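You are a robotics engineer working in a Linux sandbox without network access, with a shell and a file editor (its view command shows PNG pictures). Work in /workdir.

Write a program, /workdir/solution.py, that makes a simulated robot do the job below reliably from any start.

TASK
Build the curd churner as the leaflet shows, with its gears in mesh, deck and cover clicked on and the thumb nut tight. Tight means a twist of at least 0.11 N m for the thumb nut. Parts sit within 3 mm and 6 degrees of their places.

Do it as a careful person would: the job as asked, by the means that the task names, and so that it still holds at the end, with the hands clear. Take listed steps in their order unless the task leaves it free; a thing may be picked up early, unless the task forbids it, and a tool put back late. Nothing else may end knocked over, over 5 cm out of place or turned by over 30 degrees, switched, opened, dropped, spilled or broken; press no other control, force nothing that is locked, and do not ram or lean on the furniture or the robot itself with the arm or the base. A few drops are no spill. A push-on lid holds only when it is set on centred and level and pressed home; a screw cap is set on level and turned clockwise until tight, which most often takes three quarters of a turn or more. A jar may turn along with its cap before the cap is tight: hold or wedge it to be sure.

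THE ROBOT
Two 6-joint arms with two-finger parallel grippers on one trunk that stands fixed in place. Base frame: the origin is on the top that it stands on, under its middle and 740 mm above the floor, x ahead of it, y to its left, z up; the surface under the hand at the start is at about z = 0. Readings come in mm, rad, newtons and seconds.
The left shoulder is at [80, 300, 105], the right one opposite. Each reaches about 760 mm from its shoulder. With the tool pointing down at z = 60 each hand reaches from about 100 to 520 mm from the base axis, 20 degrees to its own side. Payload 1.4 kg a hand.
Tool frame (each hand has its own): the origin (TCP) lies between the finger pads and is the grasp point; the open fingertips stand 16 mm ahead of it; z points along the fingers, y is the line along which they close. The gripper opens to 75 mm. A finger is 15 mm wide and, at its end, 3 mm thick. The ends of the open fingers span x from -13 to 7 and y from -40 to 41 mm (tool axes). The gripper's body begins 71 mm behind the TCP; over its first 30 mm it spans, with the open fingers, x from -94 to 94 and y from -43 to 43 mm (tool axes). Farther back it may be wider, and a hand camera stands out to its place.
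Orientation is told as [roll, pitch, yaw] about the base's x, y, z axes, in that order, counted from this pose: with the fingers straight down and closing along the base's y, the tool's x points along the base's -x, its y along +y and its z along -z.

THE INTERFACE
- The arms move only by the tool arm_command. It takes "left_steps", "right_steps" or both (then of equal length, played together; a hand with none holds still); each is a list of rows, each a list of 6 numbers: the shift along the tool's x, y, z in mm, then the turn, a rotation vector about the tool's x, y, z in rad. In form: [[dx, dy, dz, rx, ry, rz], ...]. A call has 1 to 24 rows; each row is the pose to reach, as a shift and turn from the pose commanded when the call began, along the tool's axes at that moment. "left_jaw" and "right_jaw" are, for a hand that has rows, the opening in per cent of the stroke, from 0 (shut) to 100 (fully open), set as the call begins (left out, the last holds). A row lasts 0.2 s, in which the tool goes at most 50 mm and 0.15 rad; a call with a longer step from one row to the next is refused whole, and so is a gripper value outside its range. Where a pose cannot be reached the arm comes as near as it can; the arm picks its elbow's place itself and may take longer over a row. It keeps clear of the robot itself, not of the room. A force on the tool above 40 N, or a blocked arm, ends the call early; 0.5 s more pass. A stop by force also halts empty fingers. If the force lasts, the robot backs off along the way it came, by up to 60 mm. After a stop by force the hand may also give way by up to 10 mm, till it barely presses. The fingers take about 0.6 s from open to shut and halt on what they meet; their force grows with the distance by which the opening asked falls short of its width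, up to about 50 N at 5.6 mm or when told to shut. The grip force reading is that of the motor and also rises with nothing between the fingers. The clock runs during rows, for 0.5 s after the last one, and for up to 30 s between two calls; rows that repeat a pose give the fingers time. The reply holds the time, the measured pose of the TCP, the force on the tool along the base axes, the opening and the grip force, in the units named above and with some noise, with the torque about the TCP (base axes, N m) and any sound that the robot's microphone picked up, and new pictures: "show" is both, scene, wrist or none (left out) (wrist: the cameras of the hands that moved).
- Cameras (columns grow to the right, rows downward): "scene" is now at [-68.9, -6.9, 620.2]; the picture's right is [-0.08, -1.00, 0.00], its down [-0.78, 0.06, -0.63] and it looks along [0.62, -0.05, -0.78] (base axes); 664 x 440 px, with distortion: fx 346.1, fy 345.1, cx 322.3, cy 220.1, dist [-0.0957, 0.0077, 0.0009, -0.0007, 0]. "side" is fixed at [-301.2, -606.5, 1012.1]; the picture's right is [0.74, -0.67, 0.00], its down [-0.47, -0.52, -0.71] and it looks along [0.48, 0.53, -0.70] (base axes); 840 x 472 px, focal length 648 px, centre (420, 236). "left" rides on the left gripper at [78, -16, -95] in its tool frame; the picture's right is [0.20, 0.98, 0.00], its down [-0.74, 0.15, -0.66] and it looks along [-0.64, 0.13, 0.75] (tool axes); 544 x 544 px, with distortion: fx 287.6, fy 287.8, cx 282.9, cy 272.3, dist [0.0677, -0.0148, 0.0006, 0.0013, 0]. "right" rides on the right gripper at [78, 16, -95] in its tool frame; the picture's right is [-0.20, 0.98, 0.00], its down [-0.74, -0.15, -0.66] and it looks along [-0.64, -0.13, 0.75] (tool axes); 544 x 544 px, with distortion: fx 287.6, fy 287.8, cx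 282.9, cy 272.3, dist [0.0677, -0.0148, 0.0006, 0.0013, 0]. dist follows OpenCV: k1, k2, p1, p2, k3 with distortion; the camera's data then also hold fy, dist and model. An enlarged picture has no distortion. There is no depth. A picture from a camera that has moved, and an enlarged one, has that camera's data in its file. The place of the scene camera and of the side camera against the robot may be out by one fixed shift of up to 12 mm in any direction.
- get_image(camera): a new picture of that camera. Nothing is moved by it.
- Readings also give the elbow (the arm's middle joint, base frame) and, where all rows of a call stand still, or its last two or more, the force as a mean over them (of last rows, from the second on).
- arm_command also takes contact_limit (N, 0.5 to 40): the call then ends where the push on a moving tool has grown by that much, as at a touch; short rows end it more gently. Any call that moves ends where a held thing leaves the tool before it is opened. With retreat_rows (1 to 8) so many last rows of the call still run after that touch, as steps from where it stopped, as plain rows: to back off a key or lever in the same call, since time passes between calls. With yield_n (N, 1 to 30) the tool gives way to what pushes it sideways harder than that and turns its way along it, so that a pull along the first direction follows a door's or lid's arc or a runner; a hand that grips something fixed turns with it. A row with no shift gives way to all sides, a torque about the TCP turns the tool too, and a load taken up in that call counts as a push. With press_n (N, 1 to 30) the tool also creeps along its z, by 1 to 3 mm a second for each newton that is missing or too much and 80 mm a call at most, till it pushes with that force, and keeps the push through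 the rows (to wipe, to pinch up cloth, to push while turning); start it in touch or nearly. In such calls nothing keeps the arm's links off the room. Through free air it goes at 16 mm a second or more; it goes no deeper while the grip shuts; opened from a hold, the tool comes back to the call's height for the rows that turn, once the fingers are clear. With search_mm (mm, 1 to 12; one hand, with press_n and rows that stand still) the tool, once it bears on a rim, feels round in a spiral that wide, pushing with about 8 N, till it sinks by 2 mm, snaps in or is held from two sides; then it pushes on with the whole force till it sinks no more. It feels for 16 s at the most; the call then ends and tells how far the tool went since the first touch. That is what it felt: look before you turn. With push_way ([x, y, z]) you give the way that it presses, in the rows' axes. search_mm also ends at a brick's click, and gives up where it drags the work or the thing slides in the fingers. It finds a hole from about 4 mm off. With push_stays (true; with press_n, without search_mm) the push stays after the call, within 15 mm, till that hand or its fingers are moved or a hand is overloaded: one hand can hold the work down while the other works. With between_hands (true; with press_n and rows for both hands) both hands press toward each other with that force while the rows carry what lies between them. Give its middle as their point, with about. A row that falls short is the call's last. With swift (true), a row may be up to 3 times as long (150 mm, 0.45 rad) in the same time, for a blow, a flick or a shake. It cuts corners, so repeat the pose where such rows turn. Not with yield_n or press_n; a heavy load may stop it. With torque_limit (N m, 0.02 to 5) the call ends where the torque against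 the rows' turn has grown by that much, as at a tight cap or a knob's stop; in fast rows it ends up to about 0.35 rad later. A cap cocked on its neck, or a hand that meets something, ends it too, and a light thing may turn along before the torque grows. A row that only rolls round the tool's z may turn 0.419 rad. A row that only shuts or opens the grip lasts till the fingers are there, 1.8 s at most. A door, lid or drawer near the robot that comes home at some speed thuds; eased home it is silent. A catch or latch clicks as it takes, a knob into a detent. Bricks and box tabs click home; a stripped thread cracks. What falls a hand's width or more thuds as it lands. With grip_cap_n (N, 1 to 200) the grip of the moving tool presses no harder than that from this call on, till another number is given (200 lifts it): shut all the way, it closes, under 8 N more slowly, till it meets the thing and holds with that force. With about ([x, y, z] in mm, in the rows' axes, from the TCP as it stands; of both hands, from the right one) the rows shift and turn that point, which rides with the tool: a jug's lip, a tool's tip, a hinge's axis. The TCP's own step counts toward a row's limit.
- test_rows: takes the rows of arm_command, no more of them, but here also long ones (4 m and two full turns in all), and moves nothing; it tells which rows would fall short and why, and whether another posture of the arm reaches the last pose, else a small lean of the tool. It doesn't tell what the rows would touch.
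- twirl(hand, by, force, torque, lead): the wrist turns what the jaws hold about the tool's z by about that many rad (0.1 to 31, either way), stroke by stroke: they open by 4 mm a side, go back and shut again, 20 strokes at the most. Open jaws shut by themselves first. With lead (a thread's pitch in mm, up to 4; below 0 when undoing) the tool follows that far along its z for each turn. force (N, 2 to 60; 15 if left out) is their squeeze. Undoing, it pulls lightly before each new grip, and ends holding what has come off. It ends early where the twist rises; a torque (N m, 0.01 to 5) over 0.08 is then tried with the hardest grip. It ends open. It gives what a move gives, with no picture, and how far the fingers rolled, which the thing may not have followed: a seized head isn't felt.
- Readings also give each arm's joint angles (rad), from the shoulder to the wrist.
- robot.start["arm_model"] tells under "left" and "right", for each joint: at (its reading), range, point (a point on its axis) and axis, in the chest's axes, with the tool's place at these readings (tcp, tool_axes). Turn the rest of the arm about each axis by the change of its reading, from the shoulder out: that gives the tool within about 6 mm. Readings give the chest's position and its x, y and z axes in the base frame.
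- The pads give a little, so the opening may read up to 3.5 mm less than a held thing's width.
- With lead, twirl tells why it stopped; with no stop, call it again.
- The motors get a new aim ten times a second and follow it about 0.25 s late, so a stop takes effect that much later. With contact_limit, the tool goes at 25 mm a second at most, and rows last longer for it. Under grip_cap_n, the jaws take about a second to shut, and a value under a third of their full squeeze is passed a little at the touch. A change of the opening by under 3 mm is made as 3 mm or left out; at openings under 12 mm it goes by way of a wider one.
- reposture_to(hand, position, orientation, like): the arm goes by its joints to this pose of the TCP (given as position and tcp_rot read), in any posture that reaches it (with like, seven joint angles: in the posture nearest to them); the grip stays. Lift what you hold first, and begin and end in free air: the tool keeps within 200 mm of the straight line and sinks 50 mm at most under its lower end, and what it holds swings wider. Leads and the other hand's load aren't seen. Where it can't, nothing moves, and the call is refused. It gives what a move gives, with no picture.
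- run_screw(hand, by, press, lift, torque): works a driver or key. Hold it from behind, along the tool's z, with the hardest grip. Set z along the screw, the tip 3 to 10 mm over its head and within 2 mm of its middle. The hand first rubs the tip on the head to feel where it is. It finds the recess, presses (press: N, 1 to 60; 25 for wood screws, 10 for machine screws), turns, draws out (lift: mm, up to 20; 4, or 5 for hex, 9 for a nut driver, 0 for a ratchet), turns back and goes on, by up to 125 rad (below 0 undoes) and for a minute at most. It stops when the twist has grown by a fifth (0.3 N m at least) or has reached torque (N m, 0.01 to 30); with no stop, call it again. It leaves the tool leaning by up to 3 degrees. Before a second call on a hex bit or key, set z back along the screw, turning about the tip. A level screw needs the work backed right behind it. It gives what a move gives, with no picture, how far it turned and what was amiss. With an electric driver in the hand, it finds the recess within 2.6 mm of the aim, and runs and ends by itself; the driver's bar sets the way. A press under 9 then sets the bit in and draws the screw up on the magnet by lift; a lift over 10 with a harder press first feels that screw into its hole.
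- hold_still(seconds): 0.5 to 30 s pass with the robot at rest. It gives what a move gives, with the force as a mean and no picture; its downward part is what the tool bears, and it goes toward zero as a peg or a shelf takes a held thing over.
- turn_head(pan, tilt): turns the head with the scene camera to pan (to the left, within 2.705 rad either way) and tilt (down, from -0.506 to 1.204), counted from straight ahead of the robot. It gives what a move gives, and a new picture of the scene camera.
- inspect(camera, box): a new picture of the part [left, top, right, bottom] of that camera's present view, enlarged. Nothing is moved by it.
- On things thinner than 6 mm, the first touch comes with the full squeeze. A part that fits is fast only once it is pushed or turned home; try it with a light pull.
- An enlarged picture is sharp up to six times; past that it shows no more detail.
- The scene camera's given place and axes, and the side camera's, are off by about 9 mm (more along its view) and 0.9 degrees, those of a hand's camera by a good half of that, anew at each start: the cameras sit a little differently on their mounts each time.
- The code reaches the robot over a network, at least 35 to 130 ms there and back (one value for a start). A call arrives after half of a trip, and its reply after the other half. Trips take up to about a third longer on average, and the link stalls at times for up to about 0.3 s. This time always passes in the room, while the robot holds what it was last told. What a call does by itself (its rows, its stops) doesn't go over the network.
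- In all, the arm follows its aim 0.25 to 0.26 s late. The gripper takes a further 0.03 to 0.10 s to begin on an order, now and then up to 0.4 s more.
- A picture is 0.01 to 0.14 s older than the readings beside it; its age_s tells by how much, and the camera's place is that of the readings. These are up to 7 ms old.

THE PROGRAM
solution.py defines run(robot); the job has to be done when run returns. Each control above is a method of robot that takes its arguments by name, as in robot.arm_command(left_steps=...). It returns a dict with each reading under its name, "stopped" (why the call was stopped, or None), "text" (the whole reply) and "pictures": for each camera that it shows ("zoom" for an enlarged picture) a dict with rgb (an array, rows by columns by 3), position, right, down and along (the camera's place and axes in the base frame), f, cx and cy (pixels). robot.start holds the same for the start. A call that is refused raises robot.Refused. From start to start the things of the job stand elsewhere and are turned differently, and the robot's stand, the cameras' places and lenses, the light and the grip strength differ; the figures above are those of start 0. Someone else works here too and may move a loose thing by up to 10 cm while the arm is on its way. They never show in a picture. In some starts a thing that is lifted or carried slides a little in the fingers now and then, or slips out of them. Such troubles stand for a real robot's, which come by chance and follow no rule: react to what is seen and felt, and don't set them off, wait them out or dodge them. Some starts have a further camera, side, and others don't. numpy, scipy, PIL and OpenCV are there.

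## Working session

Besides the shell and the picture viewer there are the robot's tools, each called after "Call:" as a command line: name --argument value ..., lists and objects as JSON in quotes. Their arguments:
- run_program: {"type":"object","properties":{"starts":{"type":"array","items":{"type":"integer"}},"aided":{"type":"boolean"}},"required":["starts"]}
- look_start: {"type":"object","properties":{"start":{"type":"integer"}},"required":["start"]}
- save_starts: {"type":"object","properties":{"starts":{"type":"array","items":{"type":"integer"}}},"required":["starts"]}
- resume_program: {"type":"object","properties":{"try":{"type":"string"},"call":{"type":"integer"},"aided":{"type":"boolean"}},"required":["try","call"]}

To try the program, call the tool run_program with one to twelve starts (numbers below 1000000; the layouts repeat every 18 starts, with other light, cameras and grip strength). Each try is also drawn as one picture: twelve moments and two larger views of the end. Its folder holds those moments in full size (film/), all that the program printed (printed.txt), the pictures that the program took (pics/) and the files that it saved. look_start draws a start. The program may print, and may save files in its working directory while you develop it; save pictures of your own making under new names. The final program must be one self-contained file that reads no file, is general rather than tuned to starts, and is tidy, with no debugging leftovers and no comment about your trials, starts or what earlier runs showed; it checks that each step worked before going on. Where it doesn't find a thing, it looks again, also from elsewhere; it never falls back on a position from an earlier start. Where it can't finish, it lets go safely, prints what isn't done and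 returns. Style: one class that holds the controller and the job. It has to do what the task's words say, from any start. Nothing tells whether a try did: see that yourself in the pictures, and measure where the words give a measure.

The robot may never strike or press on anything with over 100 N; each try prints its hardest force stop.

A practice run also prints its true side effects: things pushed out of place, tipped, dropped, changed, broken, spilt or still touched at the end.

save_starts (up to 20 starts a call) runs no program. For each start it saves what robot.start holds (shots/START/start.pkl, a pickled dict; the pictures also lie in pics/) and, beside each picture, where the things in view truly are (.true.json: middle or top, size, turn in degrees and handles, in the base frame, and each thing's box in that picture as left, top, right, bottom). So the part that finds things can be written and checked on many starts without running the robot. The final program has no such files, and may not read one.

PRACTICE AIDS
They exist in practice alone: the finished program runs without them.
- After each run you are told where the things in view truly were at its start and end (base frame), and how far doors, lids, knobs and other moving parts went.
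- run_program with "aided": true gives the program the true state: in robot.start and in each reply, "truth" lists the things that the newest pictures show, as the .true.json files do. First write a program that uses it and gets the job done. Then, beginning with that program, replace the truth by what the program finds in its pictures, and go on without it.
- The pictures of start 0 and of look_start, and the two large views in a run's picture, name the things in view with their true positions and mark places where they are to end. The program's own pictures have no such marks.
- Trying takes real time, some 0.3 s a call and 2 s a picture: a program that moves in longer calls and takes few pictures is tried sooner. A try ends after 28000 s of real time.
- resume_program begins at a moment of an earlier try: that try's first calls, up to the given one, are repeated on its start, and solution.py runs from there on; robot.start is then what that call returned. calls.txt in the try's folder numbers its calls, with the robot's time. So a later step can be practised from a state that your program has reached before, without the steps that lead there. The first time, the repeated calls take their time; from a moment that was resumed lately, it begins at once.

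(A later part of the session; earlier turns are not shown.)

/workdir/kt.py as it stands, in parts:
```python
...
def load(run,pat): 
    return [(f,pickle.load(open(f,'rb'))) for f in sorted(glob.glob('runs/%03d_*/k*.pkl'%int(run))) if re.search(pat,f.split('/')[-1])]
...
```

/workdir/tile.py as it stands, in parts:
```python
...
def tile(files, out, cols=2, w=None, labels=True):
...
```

```bash
cd /workdir; cat geo.py; cat c1.py; cat c2.py; cat c3.py
```

```text
# dev: parametric models and multi-view shape fit
from vis import *
from kt import load
from tile import tile
import json
def blade(p,k):
    o=np.array([[2,p['b0']],[p['br']-p['bc'],p['b0']],[p['br']-.3*p['bc'],p['b0']+.3*p['bc']],[p['br'],p['b0']+p['bc']],[p['br'],p['b1']-1.2],[p['br']-.35,p['b1']-.2],[p['br']-1.3,p['b1']+.7],[2,p['b2']]])
    R=turn(Z*k*np.pi/2)
    return [np.c_[o[:,0],np.full(len(o),y),o[:,1]]@R.T for y in (p['bt'],-p['bt'])]
q=2**.5
M={}
M['beater']=(dict(hr=7.5,h1=16.1,h2=18.5,hr2=5,sr=4.05,s1=66.6,sq=2.8,s2=80.8,top=84,tq=1.4,br=15.85,b0=4.4,bc=3,b1=29.3,b2=36.2,bt=1),['top'],
  lambda p:mesh([lathe([(p['hr'],0),(p['hr'],p['h1']),(p['hr2'],p['h2'])]),lathe([(p['sr'],p['h2']),(p['sr'],p['s1'])],n=24),
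     lathe([(p['sq']*q,p['s1']),(p['sq']*q,p['s2']),(p['tq']*q,p['top'])],n=4,phase=np.pi/4)]+[blade(p,k) for k in range(4)]))
M['small']=(dict(r0=9.8,w0=1.58,w1=1.4,r2=14,w2=.54,h=8,hr=7.5,top=17,sq=3.05,ph=0),['r2'],
  lambda p:mesh([[teeth(12,[(p['r0'],p['w0']),(12,p['w1']),(p['r2'],p['w2'])],z,p['ph']) for z in (0,p['h'])],lathe([(p['hr'],p['h']),(p['hr'],p['top'])]),[ring(p['sq']*q,p['top'],4,phase=np.pi/4)]]))
M['big']=(dict(r0=23.8,w0=1.6,w1=1.4,r2=28,w2=.54,h=8,hr=9,h1=35,hex=7.5,top=45,bore=4.2,ph=0,hp=.52),['r2','ph'],
  lambda p:mesh([[teeth(26,[(p['r0'],p['w0']),(26,p['w1']),(p['r2'],p['w2'])],z,p['ph']) for z in (0,p['h'])],lathe([(p['hr'],p['h']),(p['hr'],p['h1'])]),lathe([(p['hex'],p['h1']),(p['hex'],p['top'])],n=6,phase=p['hp']),[ring(p['bore'],p['top'])]]))
M['crank']=(dict(r=12,h=10.8,hex=7.9,hp=.52,L=52.5,aw=6,a0=0,a1=6,kr=9,k1=8,nr=6,n1=10,n2=20,gr=9.3,g2=26,tr=5.4,top=30),['r','a0'],
  lambda p:mesh([lathe([(p['r'],0),(p['r'],p['h'])]),[ring(p['hex'],p['h'],6,phase=p['hp'])],[np.array([[10,-p['aw'],z],[p['L']-4,-p['aw'],z],[p['L']-4,p['aw'],z],[10,p['aw'],z]]) for z in (p['a0'],p['a1'])],
     lathe([(p['kr'],0),(p['kr'],p['k1']),(p['nr'],p['n1']),(p['nr']+.2,p['n1']+2),(p['gr'],p['n2']),(p['gr'],p['g2']),((p['gr']*.7+.3*p['tr']),p['g2']*.3+.7*p['top']),(p['tr'],p['top'])],at=(p['L'],0))]))
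M['nut']=(dict(r=13,h=13,r2=11,top=15),['r'],lambda p:mesh([lathe([(p['r'],0),(p['r'],p['h']),(p['r2'],p['top'])])]))
M['deck']=(dict(a=54,b=50,r=24,h=30.3,w=2.7,fl=10.6,px=14,pr=3.9,p1=56.8,tr=3.2,top=66.5,hx=-20.2,hy=18,hr=4.3),['a'],
  lambda p:mesh([[rounded(p['a']-i,p['b']-i,p['r']-i,z) for i,z in((0,0),(0,p['h']),(p['w'],p['h']),(p['w'],p['fl']))],lathe([(p['pr'],p['fl']),(p['pr'],p['p1']),(p['tr'],p['p1']+.8),(p['tr'],p['top'])],n=24,at=(p['px'],0))]+[[ring(p['hr'],p['fl'],at=(p['hx'],s*p['hy']))] for s in(1,-1)]))
M['cover']=(dict(a=54,b=50,r=24,z0=4,z1=7,px=14,br=15,top=18,ir=9.4),['a','top'],
  lambda p:mesh([lathe([(p['br'],p['z1']),(p['br'],p['top']),(p['ir'],p['top']),(p['ir'],p['z1'])],at=(p['px'],0))],[[rounded(p['a'],p['b'],p['r'],z) for z in(p['z0'],p['z1'])]]))
M['jar']=(dict(a=54,b=50,r=24,h=5,wa=51,wb=47,wr=21,top=70,t=2.4,fl=7,hx=-20.2,hy=18,pr=3,p1=18,p2=20,tr=1.6),['top'],
  lambda p:mesh([[rounded(p['a'],p['b'],p['r'],z) for z in(0,p['h'])]]+[lathe([(p['pr'],p['fl']),(p['pr'],p['p1']),(p['tr'],p['p2'])],n=16,at=(p['hx'],s*p['hy'])) for s in(1,-1)],
     [[rounded(p['wa'],p['wb'],p['wr'],p['top'])],[rounded(p['wa']-p['t'],p['wb']-p['t'],p['wr']-p['t'],p['top'])]]))
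def draw(view,bodies,others=(),scale=1,color=(0,255,0),sp=3):
    im=cv2.resize(view.rgb[:,:,::-1].copy(),None,fx=scale,fy=scale,interpolation=cv2.INTER_CUBIC)
    for b in bodies:
        s=outline(view,b,list(bodies)+list(others),sp)
        for u in project(view,carry(b.pose,s.points))*scale:
            im[int(u[1]),int(u[0])]=color; im[int(u[1]),min(int(u[0])+1,im.shape[1]-1)]=color
    return im
def shift_search(view,body,R=150,k=4):
    t=cv2.GaussianBlur(cv2.resize(view.tone,None,fx=1/k,fy=1/k,interpolation=cv2.INTER_AREA),(0,0),.6)
    gx=cv2.Sobel(t,-1,1,0)/8; gy=cv2.Sobel(t,-1,0,1)/8
    r=R//k
    maps=[]
    for a in np.arange(8)*np.pi/8:
        g=np.linalg.norm(gx*np.cos(a)+gy*np.sin(a),axis=2); h=np.linalg.norm(-gx*np.sin(a)+gy*np.cos(a),axis=2)
        maps.append(np.pad((g*g-h*h)/(g*g+h*h+.02**2),2*r))
    big=Record(**vars(view)); big.centre=view.centre+R; big.size=view.size+2*R
    s=outline(big,body,(),6); px,n=edge_pixels(big,body.pose,s); px=(px/k).astype(int)
    o=np.round(np.arctan2(n[:,1],n[:,0])/np.pi*8).astype(int)%8
    S=np.zeros((2*r+1,2*r+1))
    for (x,y),a in zip(px,o):
        m=maps[a][y:y+2*r+1,x:x+2*r+1]
        if m.shape==S.shape: S+=m
    y,x=np.unravel_index(S.argmax(),S.shape)
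    return np.array([x-r,y-r])*k,S.max()/len(px)
def aim(view,body,d):
    c=view.rig.pose[:3,3]; P=carry(body.pose,body.shape.points.mean(0)); u=project(view,P)
    r1=unit(view.rig.pose[:3,:3]@np.r_[(u-view.centre)/view.f,1]); r2=unit(view.rig.pose[:3,:3]@np.r_[(u+d-view.centre)/view.f,1])
    return spin(np.cross(r1,r2),c)@body.pose
def shape_fit(name,views,poses,p,free,sched=(6,4,3,2,1.5,1.2,1,1),prior=.5):
    _,fixed,fn=M[name]; keys=[k for k in p if k not in fixed] if free is True else list(free or []); p0=dict(p); P0=[x.copy() for x in poses]
    for reach in sched:
        sh=fn(p); dV=[(fn({**p,k:p[k]+.01}).points-sh.points)/.01 for k in keys]
        N=6*len(views)+len(keys); H=np.zeros((N,N)); g=np.zeros(N); res=[]
        for i,v in enumerate(views):
            b=Record(shape=sh,pose=poses[i]); s=outline(v,b,(),3); px,n=edge_pixels(v,b.pose,s); d,w=edge_offsets(v,px,n,reach)
            W=carry(b.pose,s.points); L=carry(inverse(v.rig.pose),W)
            G=(v.f/L[:,2:]*np.c_[n,-(n*L[:,:2]).sum(1)/L[:,2]])@v.rig.pose[:3,:3].T
            Jm=np.zeros((len(d),N)); Jm[:,6*i:6*i+6]=np.c_[G,np.cross(W-b.pose[:3,3],G)]
            for j,dv in enumerate(dV):
                e=dv[s.ends[:,0]]*(1-s.part[:,None])+dv[s.ends[:,1]]*s.part[:,None]
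                Jm[:,6*len(views)+j]=(G*(e@b.pose[:3,:3].T)).sum(1)
            w=w/(1+(d/(.7*reach))**2)**2; res.append(np.median(np.abs(d)))
            H+=Jm.T@(Jm*w[:,None]); g+=Jm.T@(w*d)
            pr=1/np.array([15,15,15,.05,.05,.1])**2; H[6*i:6*i+6,6*i:6*i+6]+=np.diag(pr); g[6*i:6*i+6]-=pr*offset(poses[i],P0[i])
        for j,k in enumerate(keys): H[6*len(views)+j,6*len(views)+j]+=1/prior**2
        x=np.linalg.solve(H,g)
        for i in range(len(views)): poses[i]=nudged(poses[i],x[6*i:6*i+6])
        for j,k in enumerate(keys): p[k]+=x[6*len(views)+j]
    return res
TR={'beater':([257,190,9],103,0),'small':([210,-4,0],-151,0),'big':([308,-275,9],-134,0),'crank':([295,344,9],93,-25),'deck':([464,263,9],75,0),'cover':([378,-132,9],-174,0),'nut':([423,-295,9],0,0),'jar':([345,40,9],-90,0)}
PAT={'beater':'beaterc','small':'gears','big':'gearb','crank':'crankc','deck':'deckg','cover':'coverg','nut':'nutt','jar':'jarc'}
def start_views(name,p):
    L=load(5,PAT[name]+(r'([lr]\d|s|d).pkl' if name in('beater','crank','deck') else r'([lr]\d|s).pkl' if name!='jar' else '(l1|l3|l4|r3|r4|s|d).pkl')); views=[as_view(d['p']) for f,d in L]
    c,yaw,dx=TR[name]; P=frame(c,turn(Z*np.radians(yaw)))@frame([dx,0,0]); sh=M[name][2](p); poses=[]
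    for v in views:
        best=None
        for sc in (0.94,0.97,1,1.03,1.06):
          for a in (-.07,0,.07):
            Q=P@spin(Z*a); Q[:3,3]=v.rig.pose[:3,3]+(Q[:3,3]-v.rig.pose[:3,3])*sc
            b=Record(shape=sh,pose=Q); d,s=shift_search(v,b,180,4)
            if best is None or s>best[0]: best=(s,aim(v,b,d))
        poses.append(best[1])
    return views,poses
def sheet(name,views,poses,p,out,cols=3,w=None,scale=1,crop=True):
    sh=M[name][2](p); ims=[]
    for v,P in zip(views,poses):
        im=draw(v,[Record(shape=sh,pose=P)],scale=scale); u=project(v,carry(P,sh.points))*scale
        a=np.maximum(u.min(0)-15,0).astype(int); b=(u.max(0)+15).astype(int)
        ims.append(im[a[1]:b[1],a[0]:b[0]] if crop else im)
    if out: tile(ims,out,cols,w)
    return ims
def fmt(p): return ' '.join('%s=%.2f'%kv for kv in p.items())

import pickle
def shape(n): return M[n][2](pickle.load(open('/workdir/v/%s.pkl'%n,'rb'))[0])
def box(a,b,z0,z1): return [np.array([[a,b,z],[-a,b,z],[-a,-b,z],[a,-b,z]],float) for z in (z0,z1)]
BOARD=mesh([box(380,150,-9,0)])
def body(sh,pose,info=None): return Record(shape=sh,pose=pose.copy(),guess=pose.copy(),info=info)
def align(view,bodies,R=80,rolls=(-.07,-.035,0,.035,.07)):
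    allb=Record(shape=merge(bodies),pose=np.eye(4)); P=view.rig.pose.copy(); best=None
    for a in rolls:
        view.rig.pose=P@spin(Z*a); d,s=shift_search(view,allb,R,4)
        if best is None or s>best[0]:
            c=view.size/2; r1=unit(np.r_[(c-view.centre)/view.f,1]); r2=unit(np.r_[(c+d-view.centre)/view.f,1])
            best=(s,view.rig.pose@spin(np.cross(r2,r1)))
    view.rig.pose=best[1]; return best[0]
def merge(bodies):
    n=np.cumsum([0]+[len(b.shape.points) for b in bodies]); m=np.cumsum([0]+[len(b.shape.faces) for b in bodies]); C=np.concatenate
    return Record(points=C([carry(b.pose,b.shape.points) for b in bodies]),faces=C([b.shape.faces+k for b,k in zip(bodies,n)]),normals=C([b.shape.normals@b.pose[:3,:3].T for b in bodies]),
      opaque=C([b.shape.opaque for b in bodies]),edges=C([b.shape.edges+[k,k,j,j] for b,k,j in zip(bodies,n,m)]),sharp=C([b.shape.sharp for b in bodies]))
np.set_printoptions(precision=2,suppress=True,linewidth=170)
from geo import *
def P(c,yaw,dx=0): return frame(c,turn(Z*np.radians(yaw)))@frame([dx,0,0])
inf=spread([.5,.5,.1],[.1,.1,.5])
B=[body(BOARD,P([375,40,9],-90))]+[body(shape(n),P(*TR[n]),inf) for n in ('jar','deck','big','cover','nut','crank','beater','small')]+[body(shape('beater'),P([276,260,9],71),inf)]
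names='board jar deck big cover nut crank beater small beater2'.split()
V=[]
for cam in('scene','side'):
    L=load(6,cam+'_obj'); vs=[as_view(d['p']) for f,d in L]; rig=vs[-1].rig; rig.info=spread(10,1)
    for v in vs: v.rig=rig
    align(vs[-1],B,40,(-.015,0,.015))
    for b in B[1:]: b.info=None
    settle(vs[-2:] if cam=='scene' else vs[-1:],B,(6,6,4,4,3,3,2,2,1)); settle(vs,B,(2,1.5,1,1,.5,.5))
    print(cam,offset(rig.pose,rig.guess)*[1,1,1,57,57,57]); V+=vs
for b in B[1:]: b.info=inf
settle(V,B,(1,1,.7,.5,.5,.3))
for v in (V[0],V[-1]): print(offset(v.rig.pose,v.rig.guess)*[1,1,1,57,57,57])
for n,b in zip(names,B): print(n,offset(b.pose,b.guess)*[1,1,1,57,57,57])
pickle.dump([b.pose for b in B],open('v/B0.pkl','wb'))
tile([draw(v,B) for v in (V[0],V[1],V[9],V[10],V[13],V[15])],'v/a.png',3,600)
from geo import *
PS=pickle.load(open('v/B0.pkl','rb'))
B=[body(s,p) for s,p in zip([BOARD]+[shape(n) for n in ('jar','deck','big','cover','nut','crank','beater','small','beater')],PS)]
out=[]; ims=[]
for h in('left','right'):
    for f,d in load(6,h+'_(cal|small)'):
        v=as_view(d['p']); v.rig.info=spread(15,5)
        align(v,B,80,np.arange(-3,4)*.03); settle([v],B,(8,8,6,6,4,4,3,2,2,1,1,.7,.5))
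        a=[agreement(v,b,B) for b in B]; a=sum(x*n for x,n in a)/sum(n for x,n in a)
        out.append(dict(h=h,tag=d['tag'],r=d['r'],true=v.rig.pose,read=v.read,a=a,doubt=v.rig.doubt))
    print(h,np.array([o['a'] for o in out if o['h']==h]))
pickle.dump(out,open('v/cal6.pkl','wb'))
from geo import *
import lib
from scipy.optimize import least_squares
out=pickle.load(open('v/cal6.pkl','rb')); st=pickle.load(open('shots/0/start.pkl','rb'))
for h in('left','right'):
    A=lib.Arm(st,h); O=[o for o in out if o['h']==h and o['a']>.42]; O=O[:-16]; print(h,len(O))
    Q=[np.array(o['r'][h+'_joint angles'])[lib.J] for o in O]
    def grav(q):
        Mx,P,Ax=A.fk(q,True); ms=[(1.2,1,(P[1]+P[2])/2),(1.0,2,(P[2]+P[3])/2),(.4,3,P[4]),(.4,4,P[5]),(.7,5,carry(Mx,[-40,0,-90]))]
        return np.array([sum(Ax[j]@np.cross(c-P[j],[0,0,-9.81*m]) for m,k,c in ms if k>=j)/1000 for j in range(6)])
    def cols(q,o,qp):
        Mx,P,Ax=A.fk(q,True); c=o['read'][:3,3]; Jc=np.vstack([np.cross(Ax,c-P).T,Ax.T]); g=grav(q); R=o['read'][:3,:3]
        def rot(ax,p): return np.r_[np.cross(ax,c-p),ax]
        F={}
        F['off']=(Jc,.04); F['mt']=(np.vstack([R,0*R]),4); F['mr']=(np.vstack([0*R,R]),.008)
        F['bt']=(np.eye(6)[:,:3],3); F['br']=(np.array([rot(a,P[0]) for a in (X,Y)]).T,.015)
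        F['flex']=(Jc*g,np.array([.002,.002,.002,.01,.01,.01])); F['sign']=(Jc*np.tanh(g/.05),.003); F['dir']=(Jc*np.sign(q-qp),.002); F['gain']=(Jc*(q-A.at),.01)
        F['len']=(np.array([np.r_[unit(P[i+1]-P[i]),0,0,0] for i in range(5)]).T,2)
        F['bflex']=(np.array([rot(Ax[1],P[0])*g[1]]).T,.003)
        F['skew']=(np.array([rot(a,P[i]) for i in (1,2,3,4,5) for a in (np.cross(Ax[i],unit(P[i]-P[i-1])),unit(np.cross(Ax[i],np.cross(Ax[i],P[i]-P[i-1]))))]).T,.01)
        return F
    FS=[cols(q,o,qp) for q,o,qp in zip(Q,O,[Q[0]]+Q[:-1])]
    E=np.array([offset(o['true'],o['read']) for o in O]); w=1/np.array([.5,.5,.5,.002,.002,.002])
    for use in ('off mt mr','off mt mr bt br','off mt mr bt br dir','off mt mr bt br dir flex','off mt mr bt br dir flex sign','off mt mr bt br dir flex len','off mt mr bt br dir flex gain','off mt mr bt br dir flex skew','off mt mr bt br dir flex bflex'):
        use=use.split(); Js=np.array([np.hstack([F[k][0]*F[k][1] for k in use]) for F in FS]); wt=np.ones(len(O))
        def fit(wt):
            Jw=(Js*w[:,None]*wt[:,None,None]).reshape(-1,Js.shape[2]); return np.linalg.solve(Jw.T@Jw+np.eye(Js.shape[2]),Jw.T@(E*w*wt[:,None]).ravel())
        for _ in range(6):
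            x=fit(wt); r=E-Js@x; wt=1/np.sqrt(1+((r*w)**2).mean(1)/4)
        r=np.array([E[i]-Js[i]@fit(wt*(np.arange(len(O))!=i)) for i in range(len(O))])
        print(' '.join(use[3:]).ljust(24),'LOO mad',np.median(np.abs(r),0)*1.48*[1,1,1,57,57,57])
        if use[-1]=='flex':
            i=0; t=''
            for k in use: n=FS[0][k][0].shape[1]; t+=' %s %s'%(k,x[i:i+n]*FS[0][k][1]*(1 if k in('mt','bt','len') else 57.3)); i+=n
            print('     ',t); print('     ',np.round(np.linalg.norm(r[:,:3],axis=1),1))
```

View /workdir/start0/pics/000_scene.png

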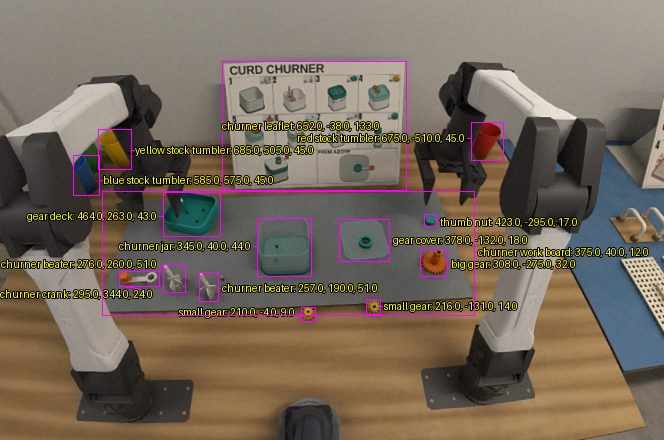

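View /workdir/start0/pics/000_left.png

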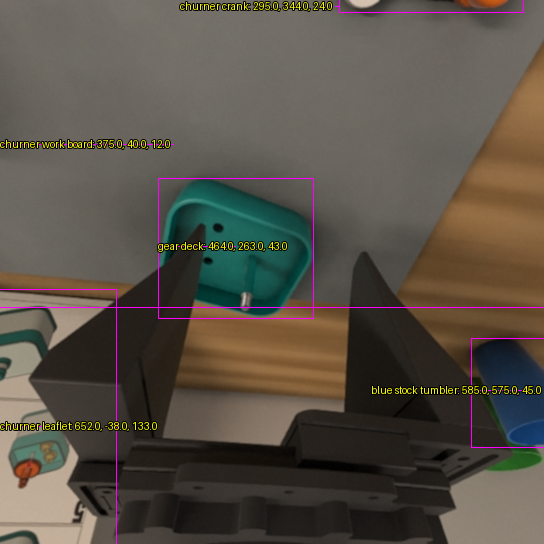

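```bash
cd /workdir; cat solution.py; cat f1.py; cat kt.py tile.py; ls runs/006_start0 | head -150 | tr '\n' ' '; python -c "
import pickle
d=pickle.load(open('shots/0/start.pkl','rb'))
print(d.keys()); print(d['arm_model']); print(d['text'][:1500]); print({k:(v if k!='rgb' else v.shape) for k,v in d['pictures']['left'].items()})"
```

```text
import sys,os,time; sys.path.insert(0,'/workdir')
from dev import *
def run(robot):
    s=Dev(robot); rng=np.random.default_rng(1)
    c=s.pic('scene','full')
    h='left'
    for k,(roll,jaw) in enumerate([(0,100),(0.8,100),(1.5,100),(1.5,0),(2.0,100),(-0.8,100),(-1.4,100),(0,0)]):
        G=tool([230,40,330],-1.2,1.5)@T(Rz(roll))
        if not reach(s,h,G): print('no',roll); continue
        far(s,h,G,jaw=jaw,hold=4)
        s.look('scene',c,ap(G,[-15,0,-35]),58,'fing%d'%k)
    s.move(h,tool([250,200,200],-0.5,0.5),jaw=100,quiet=True)
    for h in ('left','right'):
        sg=1 if h=='left' else -1; b=np.array([60,300*sg]); n=0
        while n<28:
            P=np.array([rng.uniform(280,440),sg*rng.uniform(-40,260)+30,30]); az=np.arctan2(P[1]-b[1],P[0]-b[0])
            G=gaze(s,h,P,rng.uniform(200,280),az+rng.uniform(-1.5,1.5),rng.uniform(0,0.7),0.4)@T(Rx(rng.uniform(-.3,.3)))
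            if not(reach(s,h,G) and G[2,3]>125 and G[0,3]<440 and ap(G,[78,0,-95])[2]>140 and ap(G,[-90,0,-170])[0]<520): continue
            far(s,h,G); s.zoom(h,[40,0,504,400],'cal'); n+=1
        G=gaze(s,h,[400,250,30] if h=='left' else [340,-200,20],230,0,0.2,0.4); far(s,h,G)
        for jaw in (100,50,0,100):
            s.move(h,G,jaw=jaw,hold=5,quiet=True); s.zoom(h,[130,160,430,460],'own%d'%jaw)
        for ax in range(3):
            for d in (6,-3,-3,-6,3,3):
                G=G.copy(); G[ax,3]+=d; s.move(h,G,quiet=True); s.zoom(h,[120,0,440,300],'small')
        far(s,h,tool([150,520*sg,200],1.2*sg,0.4))
    for P in ([345,40,40],[464,263,30],[308,-275,20],[378,-132,15],[276,260,50],[423,-295,15],[257,190,50],[295,344,20],[213,-70,10]): s.look('scene',c,P,38,'obj')
    for x in (225,525):
        for y in (-340,420): s.look('scene',c,[x,y,9],38,'obj')
    s.zoom('scene',[80,130,300,340],'obj');s.zoom('scene',[280,130,500,340],'obj');s.zoom('scene',[0,0,664,440],'wide')
    c=s.pic('side','full')
    for P in ([345,40,40],[464,263,30],[308,-275,20],[378,-132,15],[276,260,50],[423,-295,15],[213,-70,10],[225,420,9],[525,420,9]): s.look('side',c,P,40,'obj')
    s.zoom('side',[270,140,670,460],'obj')
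from geo import *
import lib
st=pickle.load(open('shots/0/start.pkl','rb')); A=lib.Arm(st,'left')
def true_tool(r):
    q=np.array(r['left_joint angles'])[lib.J]+np.radians([-0.14,0.37,-0.52,-1.59,-0.71,-4.49])
    return frame([-5.4,-2.07,-1.12])@spin(Y*np.radians(-1.2),(60,300,64))@A.fk(q)
ims=[]
for k,y in ((5,37.5),(1,None),(4,0)):
    d=load(6,'fing%d'%k)[0][1]; v=as_view(d['p']); v.rig.pose=nudged(v.rig.pose,np.array([-1.84,-4.11,18.23,-0.5/57,-0.37/57,1.34/57])); G=true_tool(d['r'])
    im=cv2.resize(np.clip(v.rgb[:,:,::-1]*1.7,0,255).astype(np.uint8),None,fx=1.5,fy=1.5,interpolation=cv2.INTER_CUBIC)
    eye=carry(inverse(G),v.rig.pose[:3,3]); print(eye)
    for a in range(-100,61,10):
      for (p,q) in ((((a,-110),(a,20))),((-100,a),(60,a))):
        if k==1: W=[[0,p[0],p[1]],[0,q[0],q[1]]]
        else: yy=37.5*np.sign(eye[1]); W=[[p[0],yy,p[1]],[q[0],yy,q[1]]]
        u=(project(v,carry(G,W))*1.5).astype(int); cv2.line(im,tuple(u[0]),tuple(u[1]),(0,0,255) if a==0 else (0,255,255) if a%50==0 else (0,200,0),1)
    ims.append(im)
tile(ims[:2],'v/a.png',2)
import sys,glob,pickle,cv2,re
from tile import tile
def load(run,pat): 
    return [(f,pickle.load(open(f,'rb'))) for f in sorted(glob.glob('runs/%03d_*/k*.pkl'%int(run))) if re.search(pat,f.split('/')[-1])]
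if __name__=='__main__':
    ims=[]
    for f,d in load(sys.argv[1],sys.argv[2]):
        im=d['p']['rgb'][:,:,::-1].copy(); cv2.putText(im,f.split('/')[-1][:-4],(5,18),0,0.6,(0,255,255),1); ims.append(im)
    tile(ims,'v/a.png',int(sys.argv[3]),int(sys.argv[4]) or None)
import sys, cv2, numpy as np
def tile(files, out, cols=2, w=None, labels=True):
    ims=[cv2.imread(f) if isinstance(f,str) else f for f in files]
    if w: ims=[cv2.resize(i,(w,int(i.shape[0]*w/i.shape[1])),interpolation=cv2.INTER_AREA if w<i.shape[1] else cv2.INTER_CUBIC) for i in ims]
    H=max(i.shape[0] for i in ims); W=max(i.shape[1] for i in ims)
    rows=(len(ims)+cols-1)//cols
    o=np.zeros((rows*H,cols*W,3),np.uint8)
    for k,i in enumerate(ims):
        i=i.copy()
        if labels and isinstance(files[k],str):
            p=files[k].split('/')
            cv2.putText(i,(p[-3][-8:] if len(p)>2 else '')+'/'+p[-1][:-4],(4,14),0,0.45,(0,255,255),1)
        o[k//cols*H:k//cols*H+i.shape[0],k%cols*W:k%cols*W+i.shape[1]]=i
    cv2.imwrite(out,o)
if __name__=='__main__':
    tile(sys.argv[4:],sys.argv[1],int(sys.argv[2]),int(sys.argv[3]) or None)
calls.txt film film.png k001_scene_full.pkl k002_scene_fing0.pkl k003_scene_fing1.pkl k004_scene_fing2.pkl k005_scene_fing3.pkl k006_scene_fing4.pkl k007_scene_fing5.pkl k008_scene_fing6.pkl k009_scene_fing7.pkl k010_left_cal.pkl k011_left_cal.pkl k012_left_cal.pkl k013_left_cal.pkl k014_left_cal.pkl k015_left_cal.pkl k016_left_cal.pkl k017_left_cal.pkl k018_left_cal.pkl k019_left_cal.pkl k020_left_cal.pkl k021_left_cal.pkl k022_left_cal.pkl k023_left_cal.pkl k024_left_cal.pkl k025_left_cal.pkl k026_left_cal.pkl k027_left_cal.pkl k028_left_cal.pkl k029_left_cal.pkl k030_left_cal.pkl k031_left_cal.pkl k032_left_cal.pkl k033_left_cal.pkl k034_left_cal.pkl k035_left_cal.pkl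 k036_left_cal.pkl k037_left_cal.pkl k038_left_own100.pkl k039_left_own50.pkl k040_left_own0.pkl k041_left_own100.pkl k042_left_small.pkl k043_left_small.pkl k044_left_small.pkl k045_left_small.pkl k046_left_small.pkl k047_left_small.pkl k048_left_small.pkl k049_left_small.pkl k050_left_small.pkl k051_left_small.pkl k052_left_small.pkl k053_left_small.pkl k054_left_small.pkl k055_left_small.pkl k056_left_small.pkl k057_left_small.pkl k058_left_small.pkl k059_left_small.pkl k060_right_cal.pkl k061_right_cal.pkl k062_right_cal.pkl k063_right_cal.pkl k064_right_cal.pkl k065_right_cal.pkl k066_right_cal.pkl k067_right_cal.pkl k068_right_cal.pkl k069_right_cal.pkl k070_right_cal.pkl k071_right_cal.pkl k072_right_cal.pkl k073_right_cal.pkl k074_right_cal.pkl k075_right_cal.pkl k076_right_cal.pkl k077_right_cal.pkl k078_right_cal.pkl k079_right_cal.pkl k080_right_cal.pkl k081_right_cal.pkl k082_right_cal.pkl k083_right_cal.pkl k084_right_cal.pkl k085_right_cal.pkl k086_right_cal.pkl k087_right_cal.pkl k088_right_own100.pkl k089_right_own50.pkl k090_right_own0.pkl k091_right_own100.pkl k092_right_small.pkl k093_right_small.pkl k094_right_small.pkl k095_right_small.pkl k096_right_small.pkl k097_right_small.pkl k098_right_small.pkl k099_right_small.pkl k100_right_small.pkl k101_right_small.pkl k102_right_small.pkl k103_right_small.pkl k104_right_small.pkl k105_right_small.pkl k106_right_small.pkl k107_right_small.pkl k108_right_small.pkl k109_right_small.pkl k110_scene_obj.pkl k111_scene_obj.pkl k112_scene_obj.pkl k113_scene_obj.pkl k114_scene_obj.pkl k115_scene_obj.pkl k116_scene_obj.pkl k117_scene_obj.pkl k118_scene_obj.pkl k119_scene_obj.pkl k120_scene_obj.pkl k121_scene_obj.pkl k122_scene_obj.pkl k123_scene_obj.pkl k124_scene_obj.pkl k125_scene_wide.pkl k126_side_full.pkl k127_side_obj.pkl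 k128_side_obj.pkl k129_side_obj.pkl k130_side_obj.pkl k131_side_obj.pkl k132_side_obj.pkl k133_side_obj.pkl k134_side_obj.pkl k135_side_obj.pkl k136_side_obj.pkl pics printed.txt solution.py dict_keys(['stopped', 'text', 't', 'left_position', 'left_tcp_rot', 'left_contact_force', 'left_wrist_torque', 'left_opening', 'left_grasp_force', 'left_joint angles', 'left_elbow', 'right_position', 'right_tcp_rot', 'right_contact_force', 'right_wrist_torque', 'right_opening', 'right_grasp_force', 'right_joint angles', 'right_elbow', 'chest position', 'chest axes', 'head pan, tilt', 'pictures', 'arm_model'])
{'left': {'at': [0.0082, 0.44052, 0.0, 1.33692, 1.38492, 1.56504, 0.01257], 'range': [[-2.58309, 3.01942], [-1.53589, 2.05949], [0.0, 0.0], [0.03491, 3.05433], [-1.53589, 1.53589], [0.03491, 3.10669], [-2.05949, 2.05949]], 'point': [[60.0, 300.0, -40.9], [80.0, 299.8, 0.0], [80.0, 299.8, 0.0], [192.6, 298.9, 238.8], [444.7, 296.8, 247.3], [482.6, 296.5, 172.5], [442.4, 296.7, 138.0]], 'axis': [[0.0, 0.0, -1.0], [0.0082, 1.0, 0.0], [0.0, 0.0, 0.0], [0.0082, 1.0, 0.0], [0.0082, 1.0, 0.0], [0.9998, -0.0082, -0.0208], [0.0209, 0.0056, 0.9998]], 'slides': [False, False, False, False, False, False, False], 'tcp': [395.7, 295.7, 7.9], 'tool_axes': [[-0.9998, -0.0044, 0.0209], [-0.0045, 1.0, -0.0055], [-0.0209, -0.0056, -0.9998]]}, 'right': {'at': [0.00908, 0.46147, 0.0, 1.28509, 1.42995, 1.56539, 0.01012], 'range': [[-2.58309, 3.01942], [-1.53589, 2.05949], [0.0, 0.0], [0.03491, 3.05433], [-1.53589, 1.53589], [0.03491, 3.10669], [-2.05949, 2.05949]], 'point': [[60.0, -300.0, -40.9], [80.0, -299.8, 0.0], [80.0, -299.8, 0.0], [197.5, -298.7, 236.4], [449.3, -296.4, 252.7], [486.2, -296.1, 177.3], [445.4, -296.3, 143.4]], 'axis': [[0.0, 0.0, 1.0], [-0.0092, 1.0, 0.0], [0.0, 0.0, 0.0], [-0.0092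, 1.0, 0.0], [-0.0092, 1.0, 0.0], [-0.9994, -0.0092, 0.0348], [-0.0349, 0.005, -0.9994]], 'slides': [False, False, False, False, False, False, False], 'tcp': [396.9, -295.6, 14.0], 'tool_axes': [[-0.9994, 0.001, 0.0349], [0.0012, 1.0, 0.005], [-0.0349, 0.005, -0.9994]]}}
t: 0.0
left_position: [395.4, 295.8, 113.0]
left_tcp_rot: [-0.005, 0.021, 0.005]
left_contact_force: [-0.5, -0.1, -0.1]
left_wrist_torque: [0.0, -0.01, -0.01]
left_opening: 75.0
left_grasp_force: 0.0
left_joint angles: [0.009, 0.44, 0.0, 1.337, 1.386, 1.566, 0.012]
left_elbow: [192.9, 299.0, 344.0]
right_position: [397.0, -295.5, 119.0]
right_tcp_rot: [0.005, 0.035, -0.002]
right_contact_force: [0.9, 0.3, -0.1]
right_wrist_torque: [0.04, -0.03, 0.0]
right_opening: 75.0
right_grasp_force: 0.1
right_joint angles: [0.009, 0.461, 0.0, 1.285, 1.429, 1.566, 0.01]
right_elbow: [198.1, -299.0, 340.9]
chest position: [0.0, 0.2, 105.0]
chest axes: [[1.0, 0.0, 0.0], [0.0, 1.0, 0.0], [0.0, 0.0, 1.0]]
head pan, tilt: [-0.075, 0.894]
{'position': array([320.2, 279.8, 210.4]), 'right': array([-2.065e-01,  9.785e-01, -8.000e-04]), 'down': array([0.7514, 0.159 , 0.6404]), 'along': array([ 0.6268,  0.1316, -0.768 ]), 'f': 287.6, 'cx': 282.9, 'cy': 272.3, 'fy': 287.8, 'dist': array([ 0.0677, -0.0148,  0.0006,  0.0013,  0.    ]), 'model': 'radial', 'age_s': 0.032, 'rgb': (544, 544, 3)}
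```

```bash
cd /workdir; python - <<'E'
from kt import *
import numpy as np
ims=[]
for f,d in load(6,'own(100|50|0)')[:3]+load(6,'right_own(100|50|0)')[:3]:
    im=d['p']['rgb'][:,:,::-1].astype(float); im=(255*(im/255)**.55).astype(np.uint8); ims.append(im); print(f,d['r']['left_opening'],d['r']['right_opening'],d['p']['f'],d['p']['cx'],d['p']['cy'],im.shape)
tile(ims,'v/a.png',3,None)
E
```

```text
runs/006_start0/k038_left_own100.pkl 75.0 75.0 530.9 277.5 205.8 (544, 544, 3)
runs/006_start0/k039_left_own50.pkl 38.0 75.0 530.9 277.5 205.8 (544, 544, 3)
runs/006_start0/k040_left_own0.pkl 0.0 75.0 530.9 277.5 205.8 (544, 544, 3)
runs/006_start0/k088_right_own100.pkl 75.0 75.0 530.9 277.5 205.8 (544, 544, 3)
runs/006_start0/k089_right_own50.pkl 75.0 38.0 530.9 277.5 205.8 (544, 544, 3)
runs/006_start0/k090_right_own0.pkl 75.0 0.0 530.9 277.5 205.8 (544, 544, 3)
```

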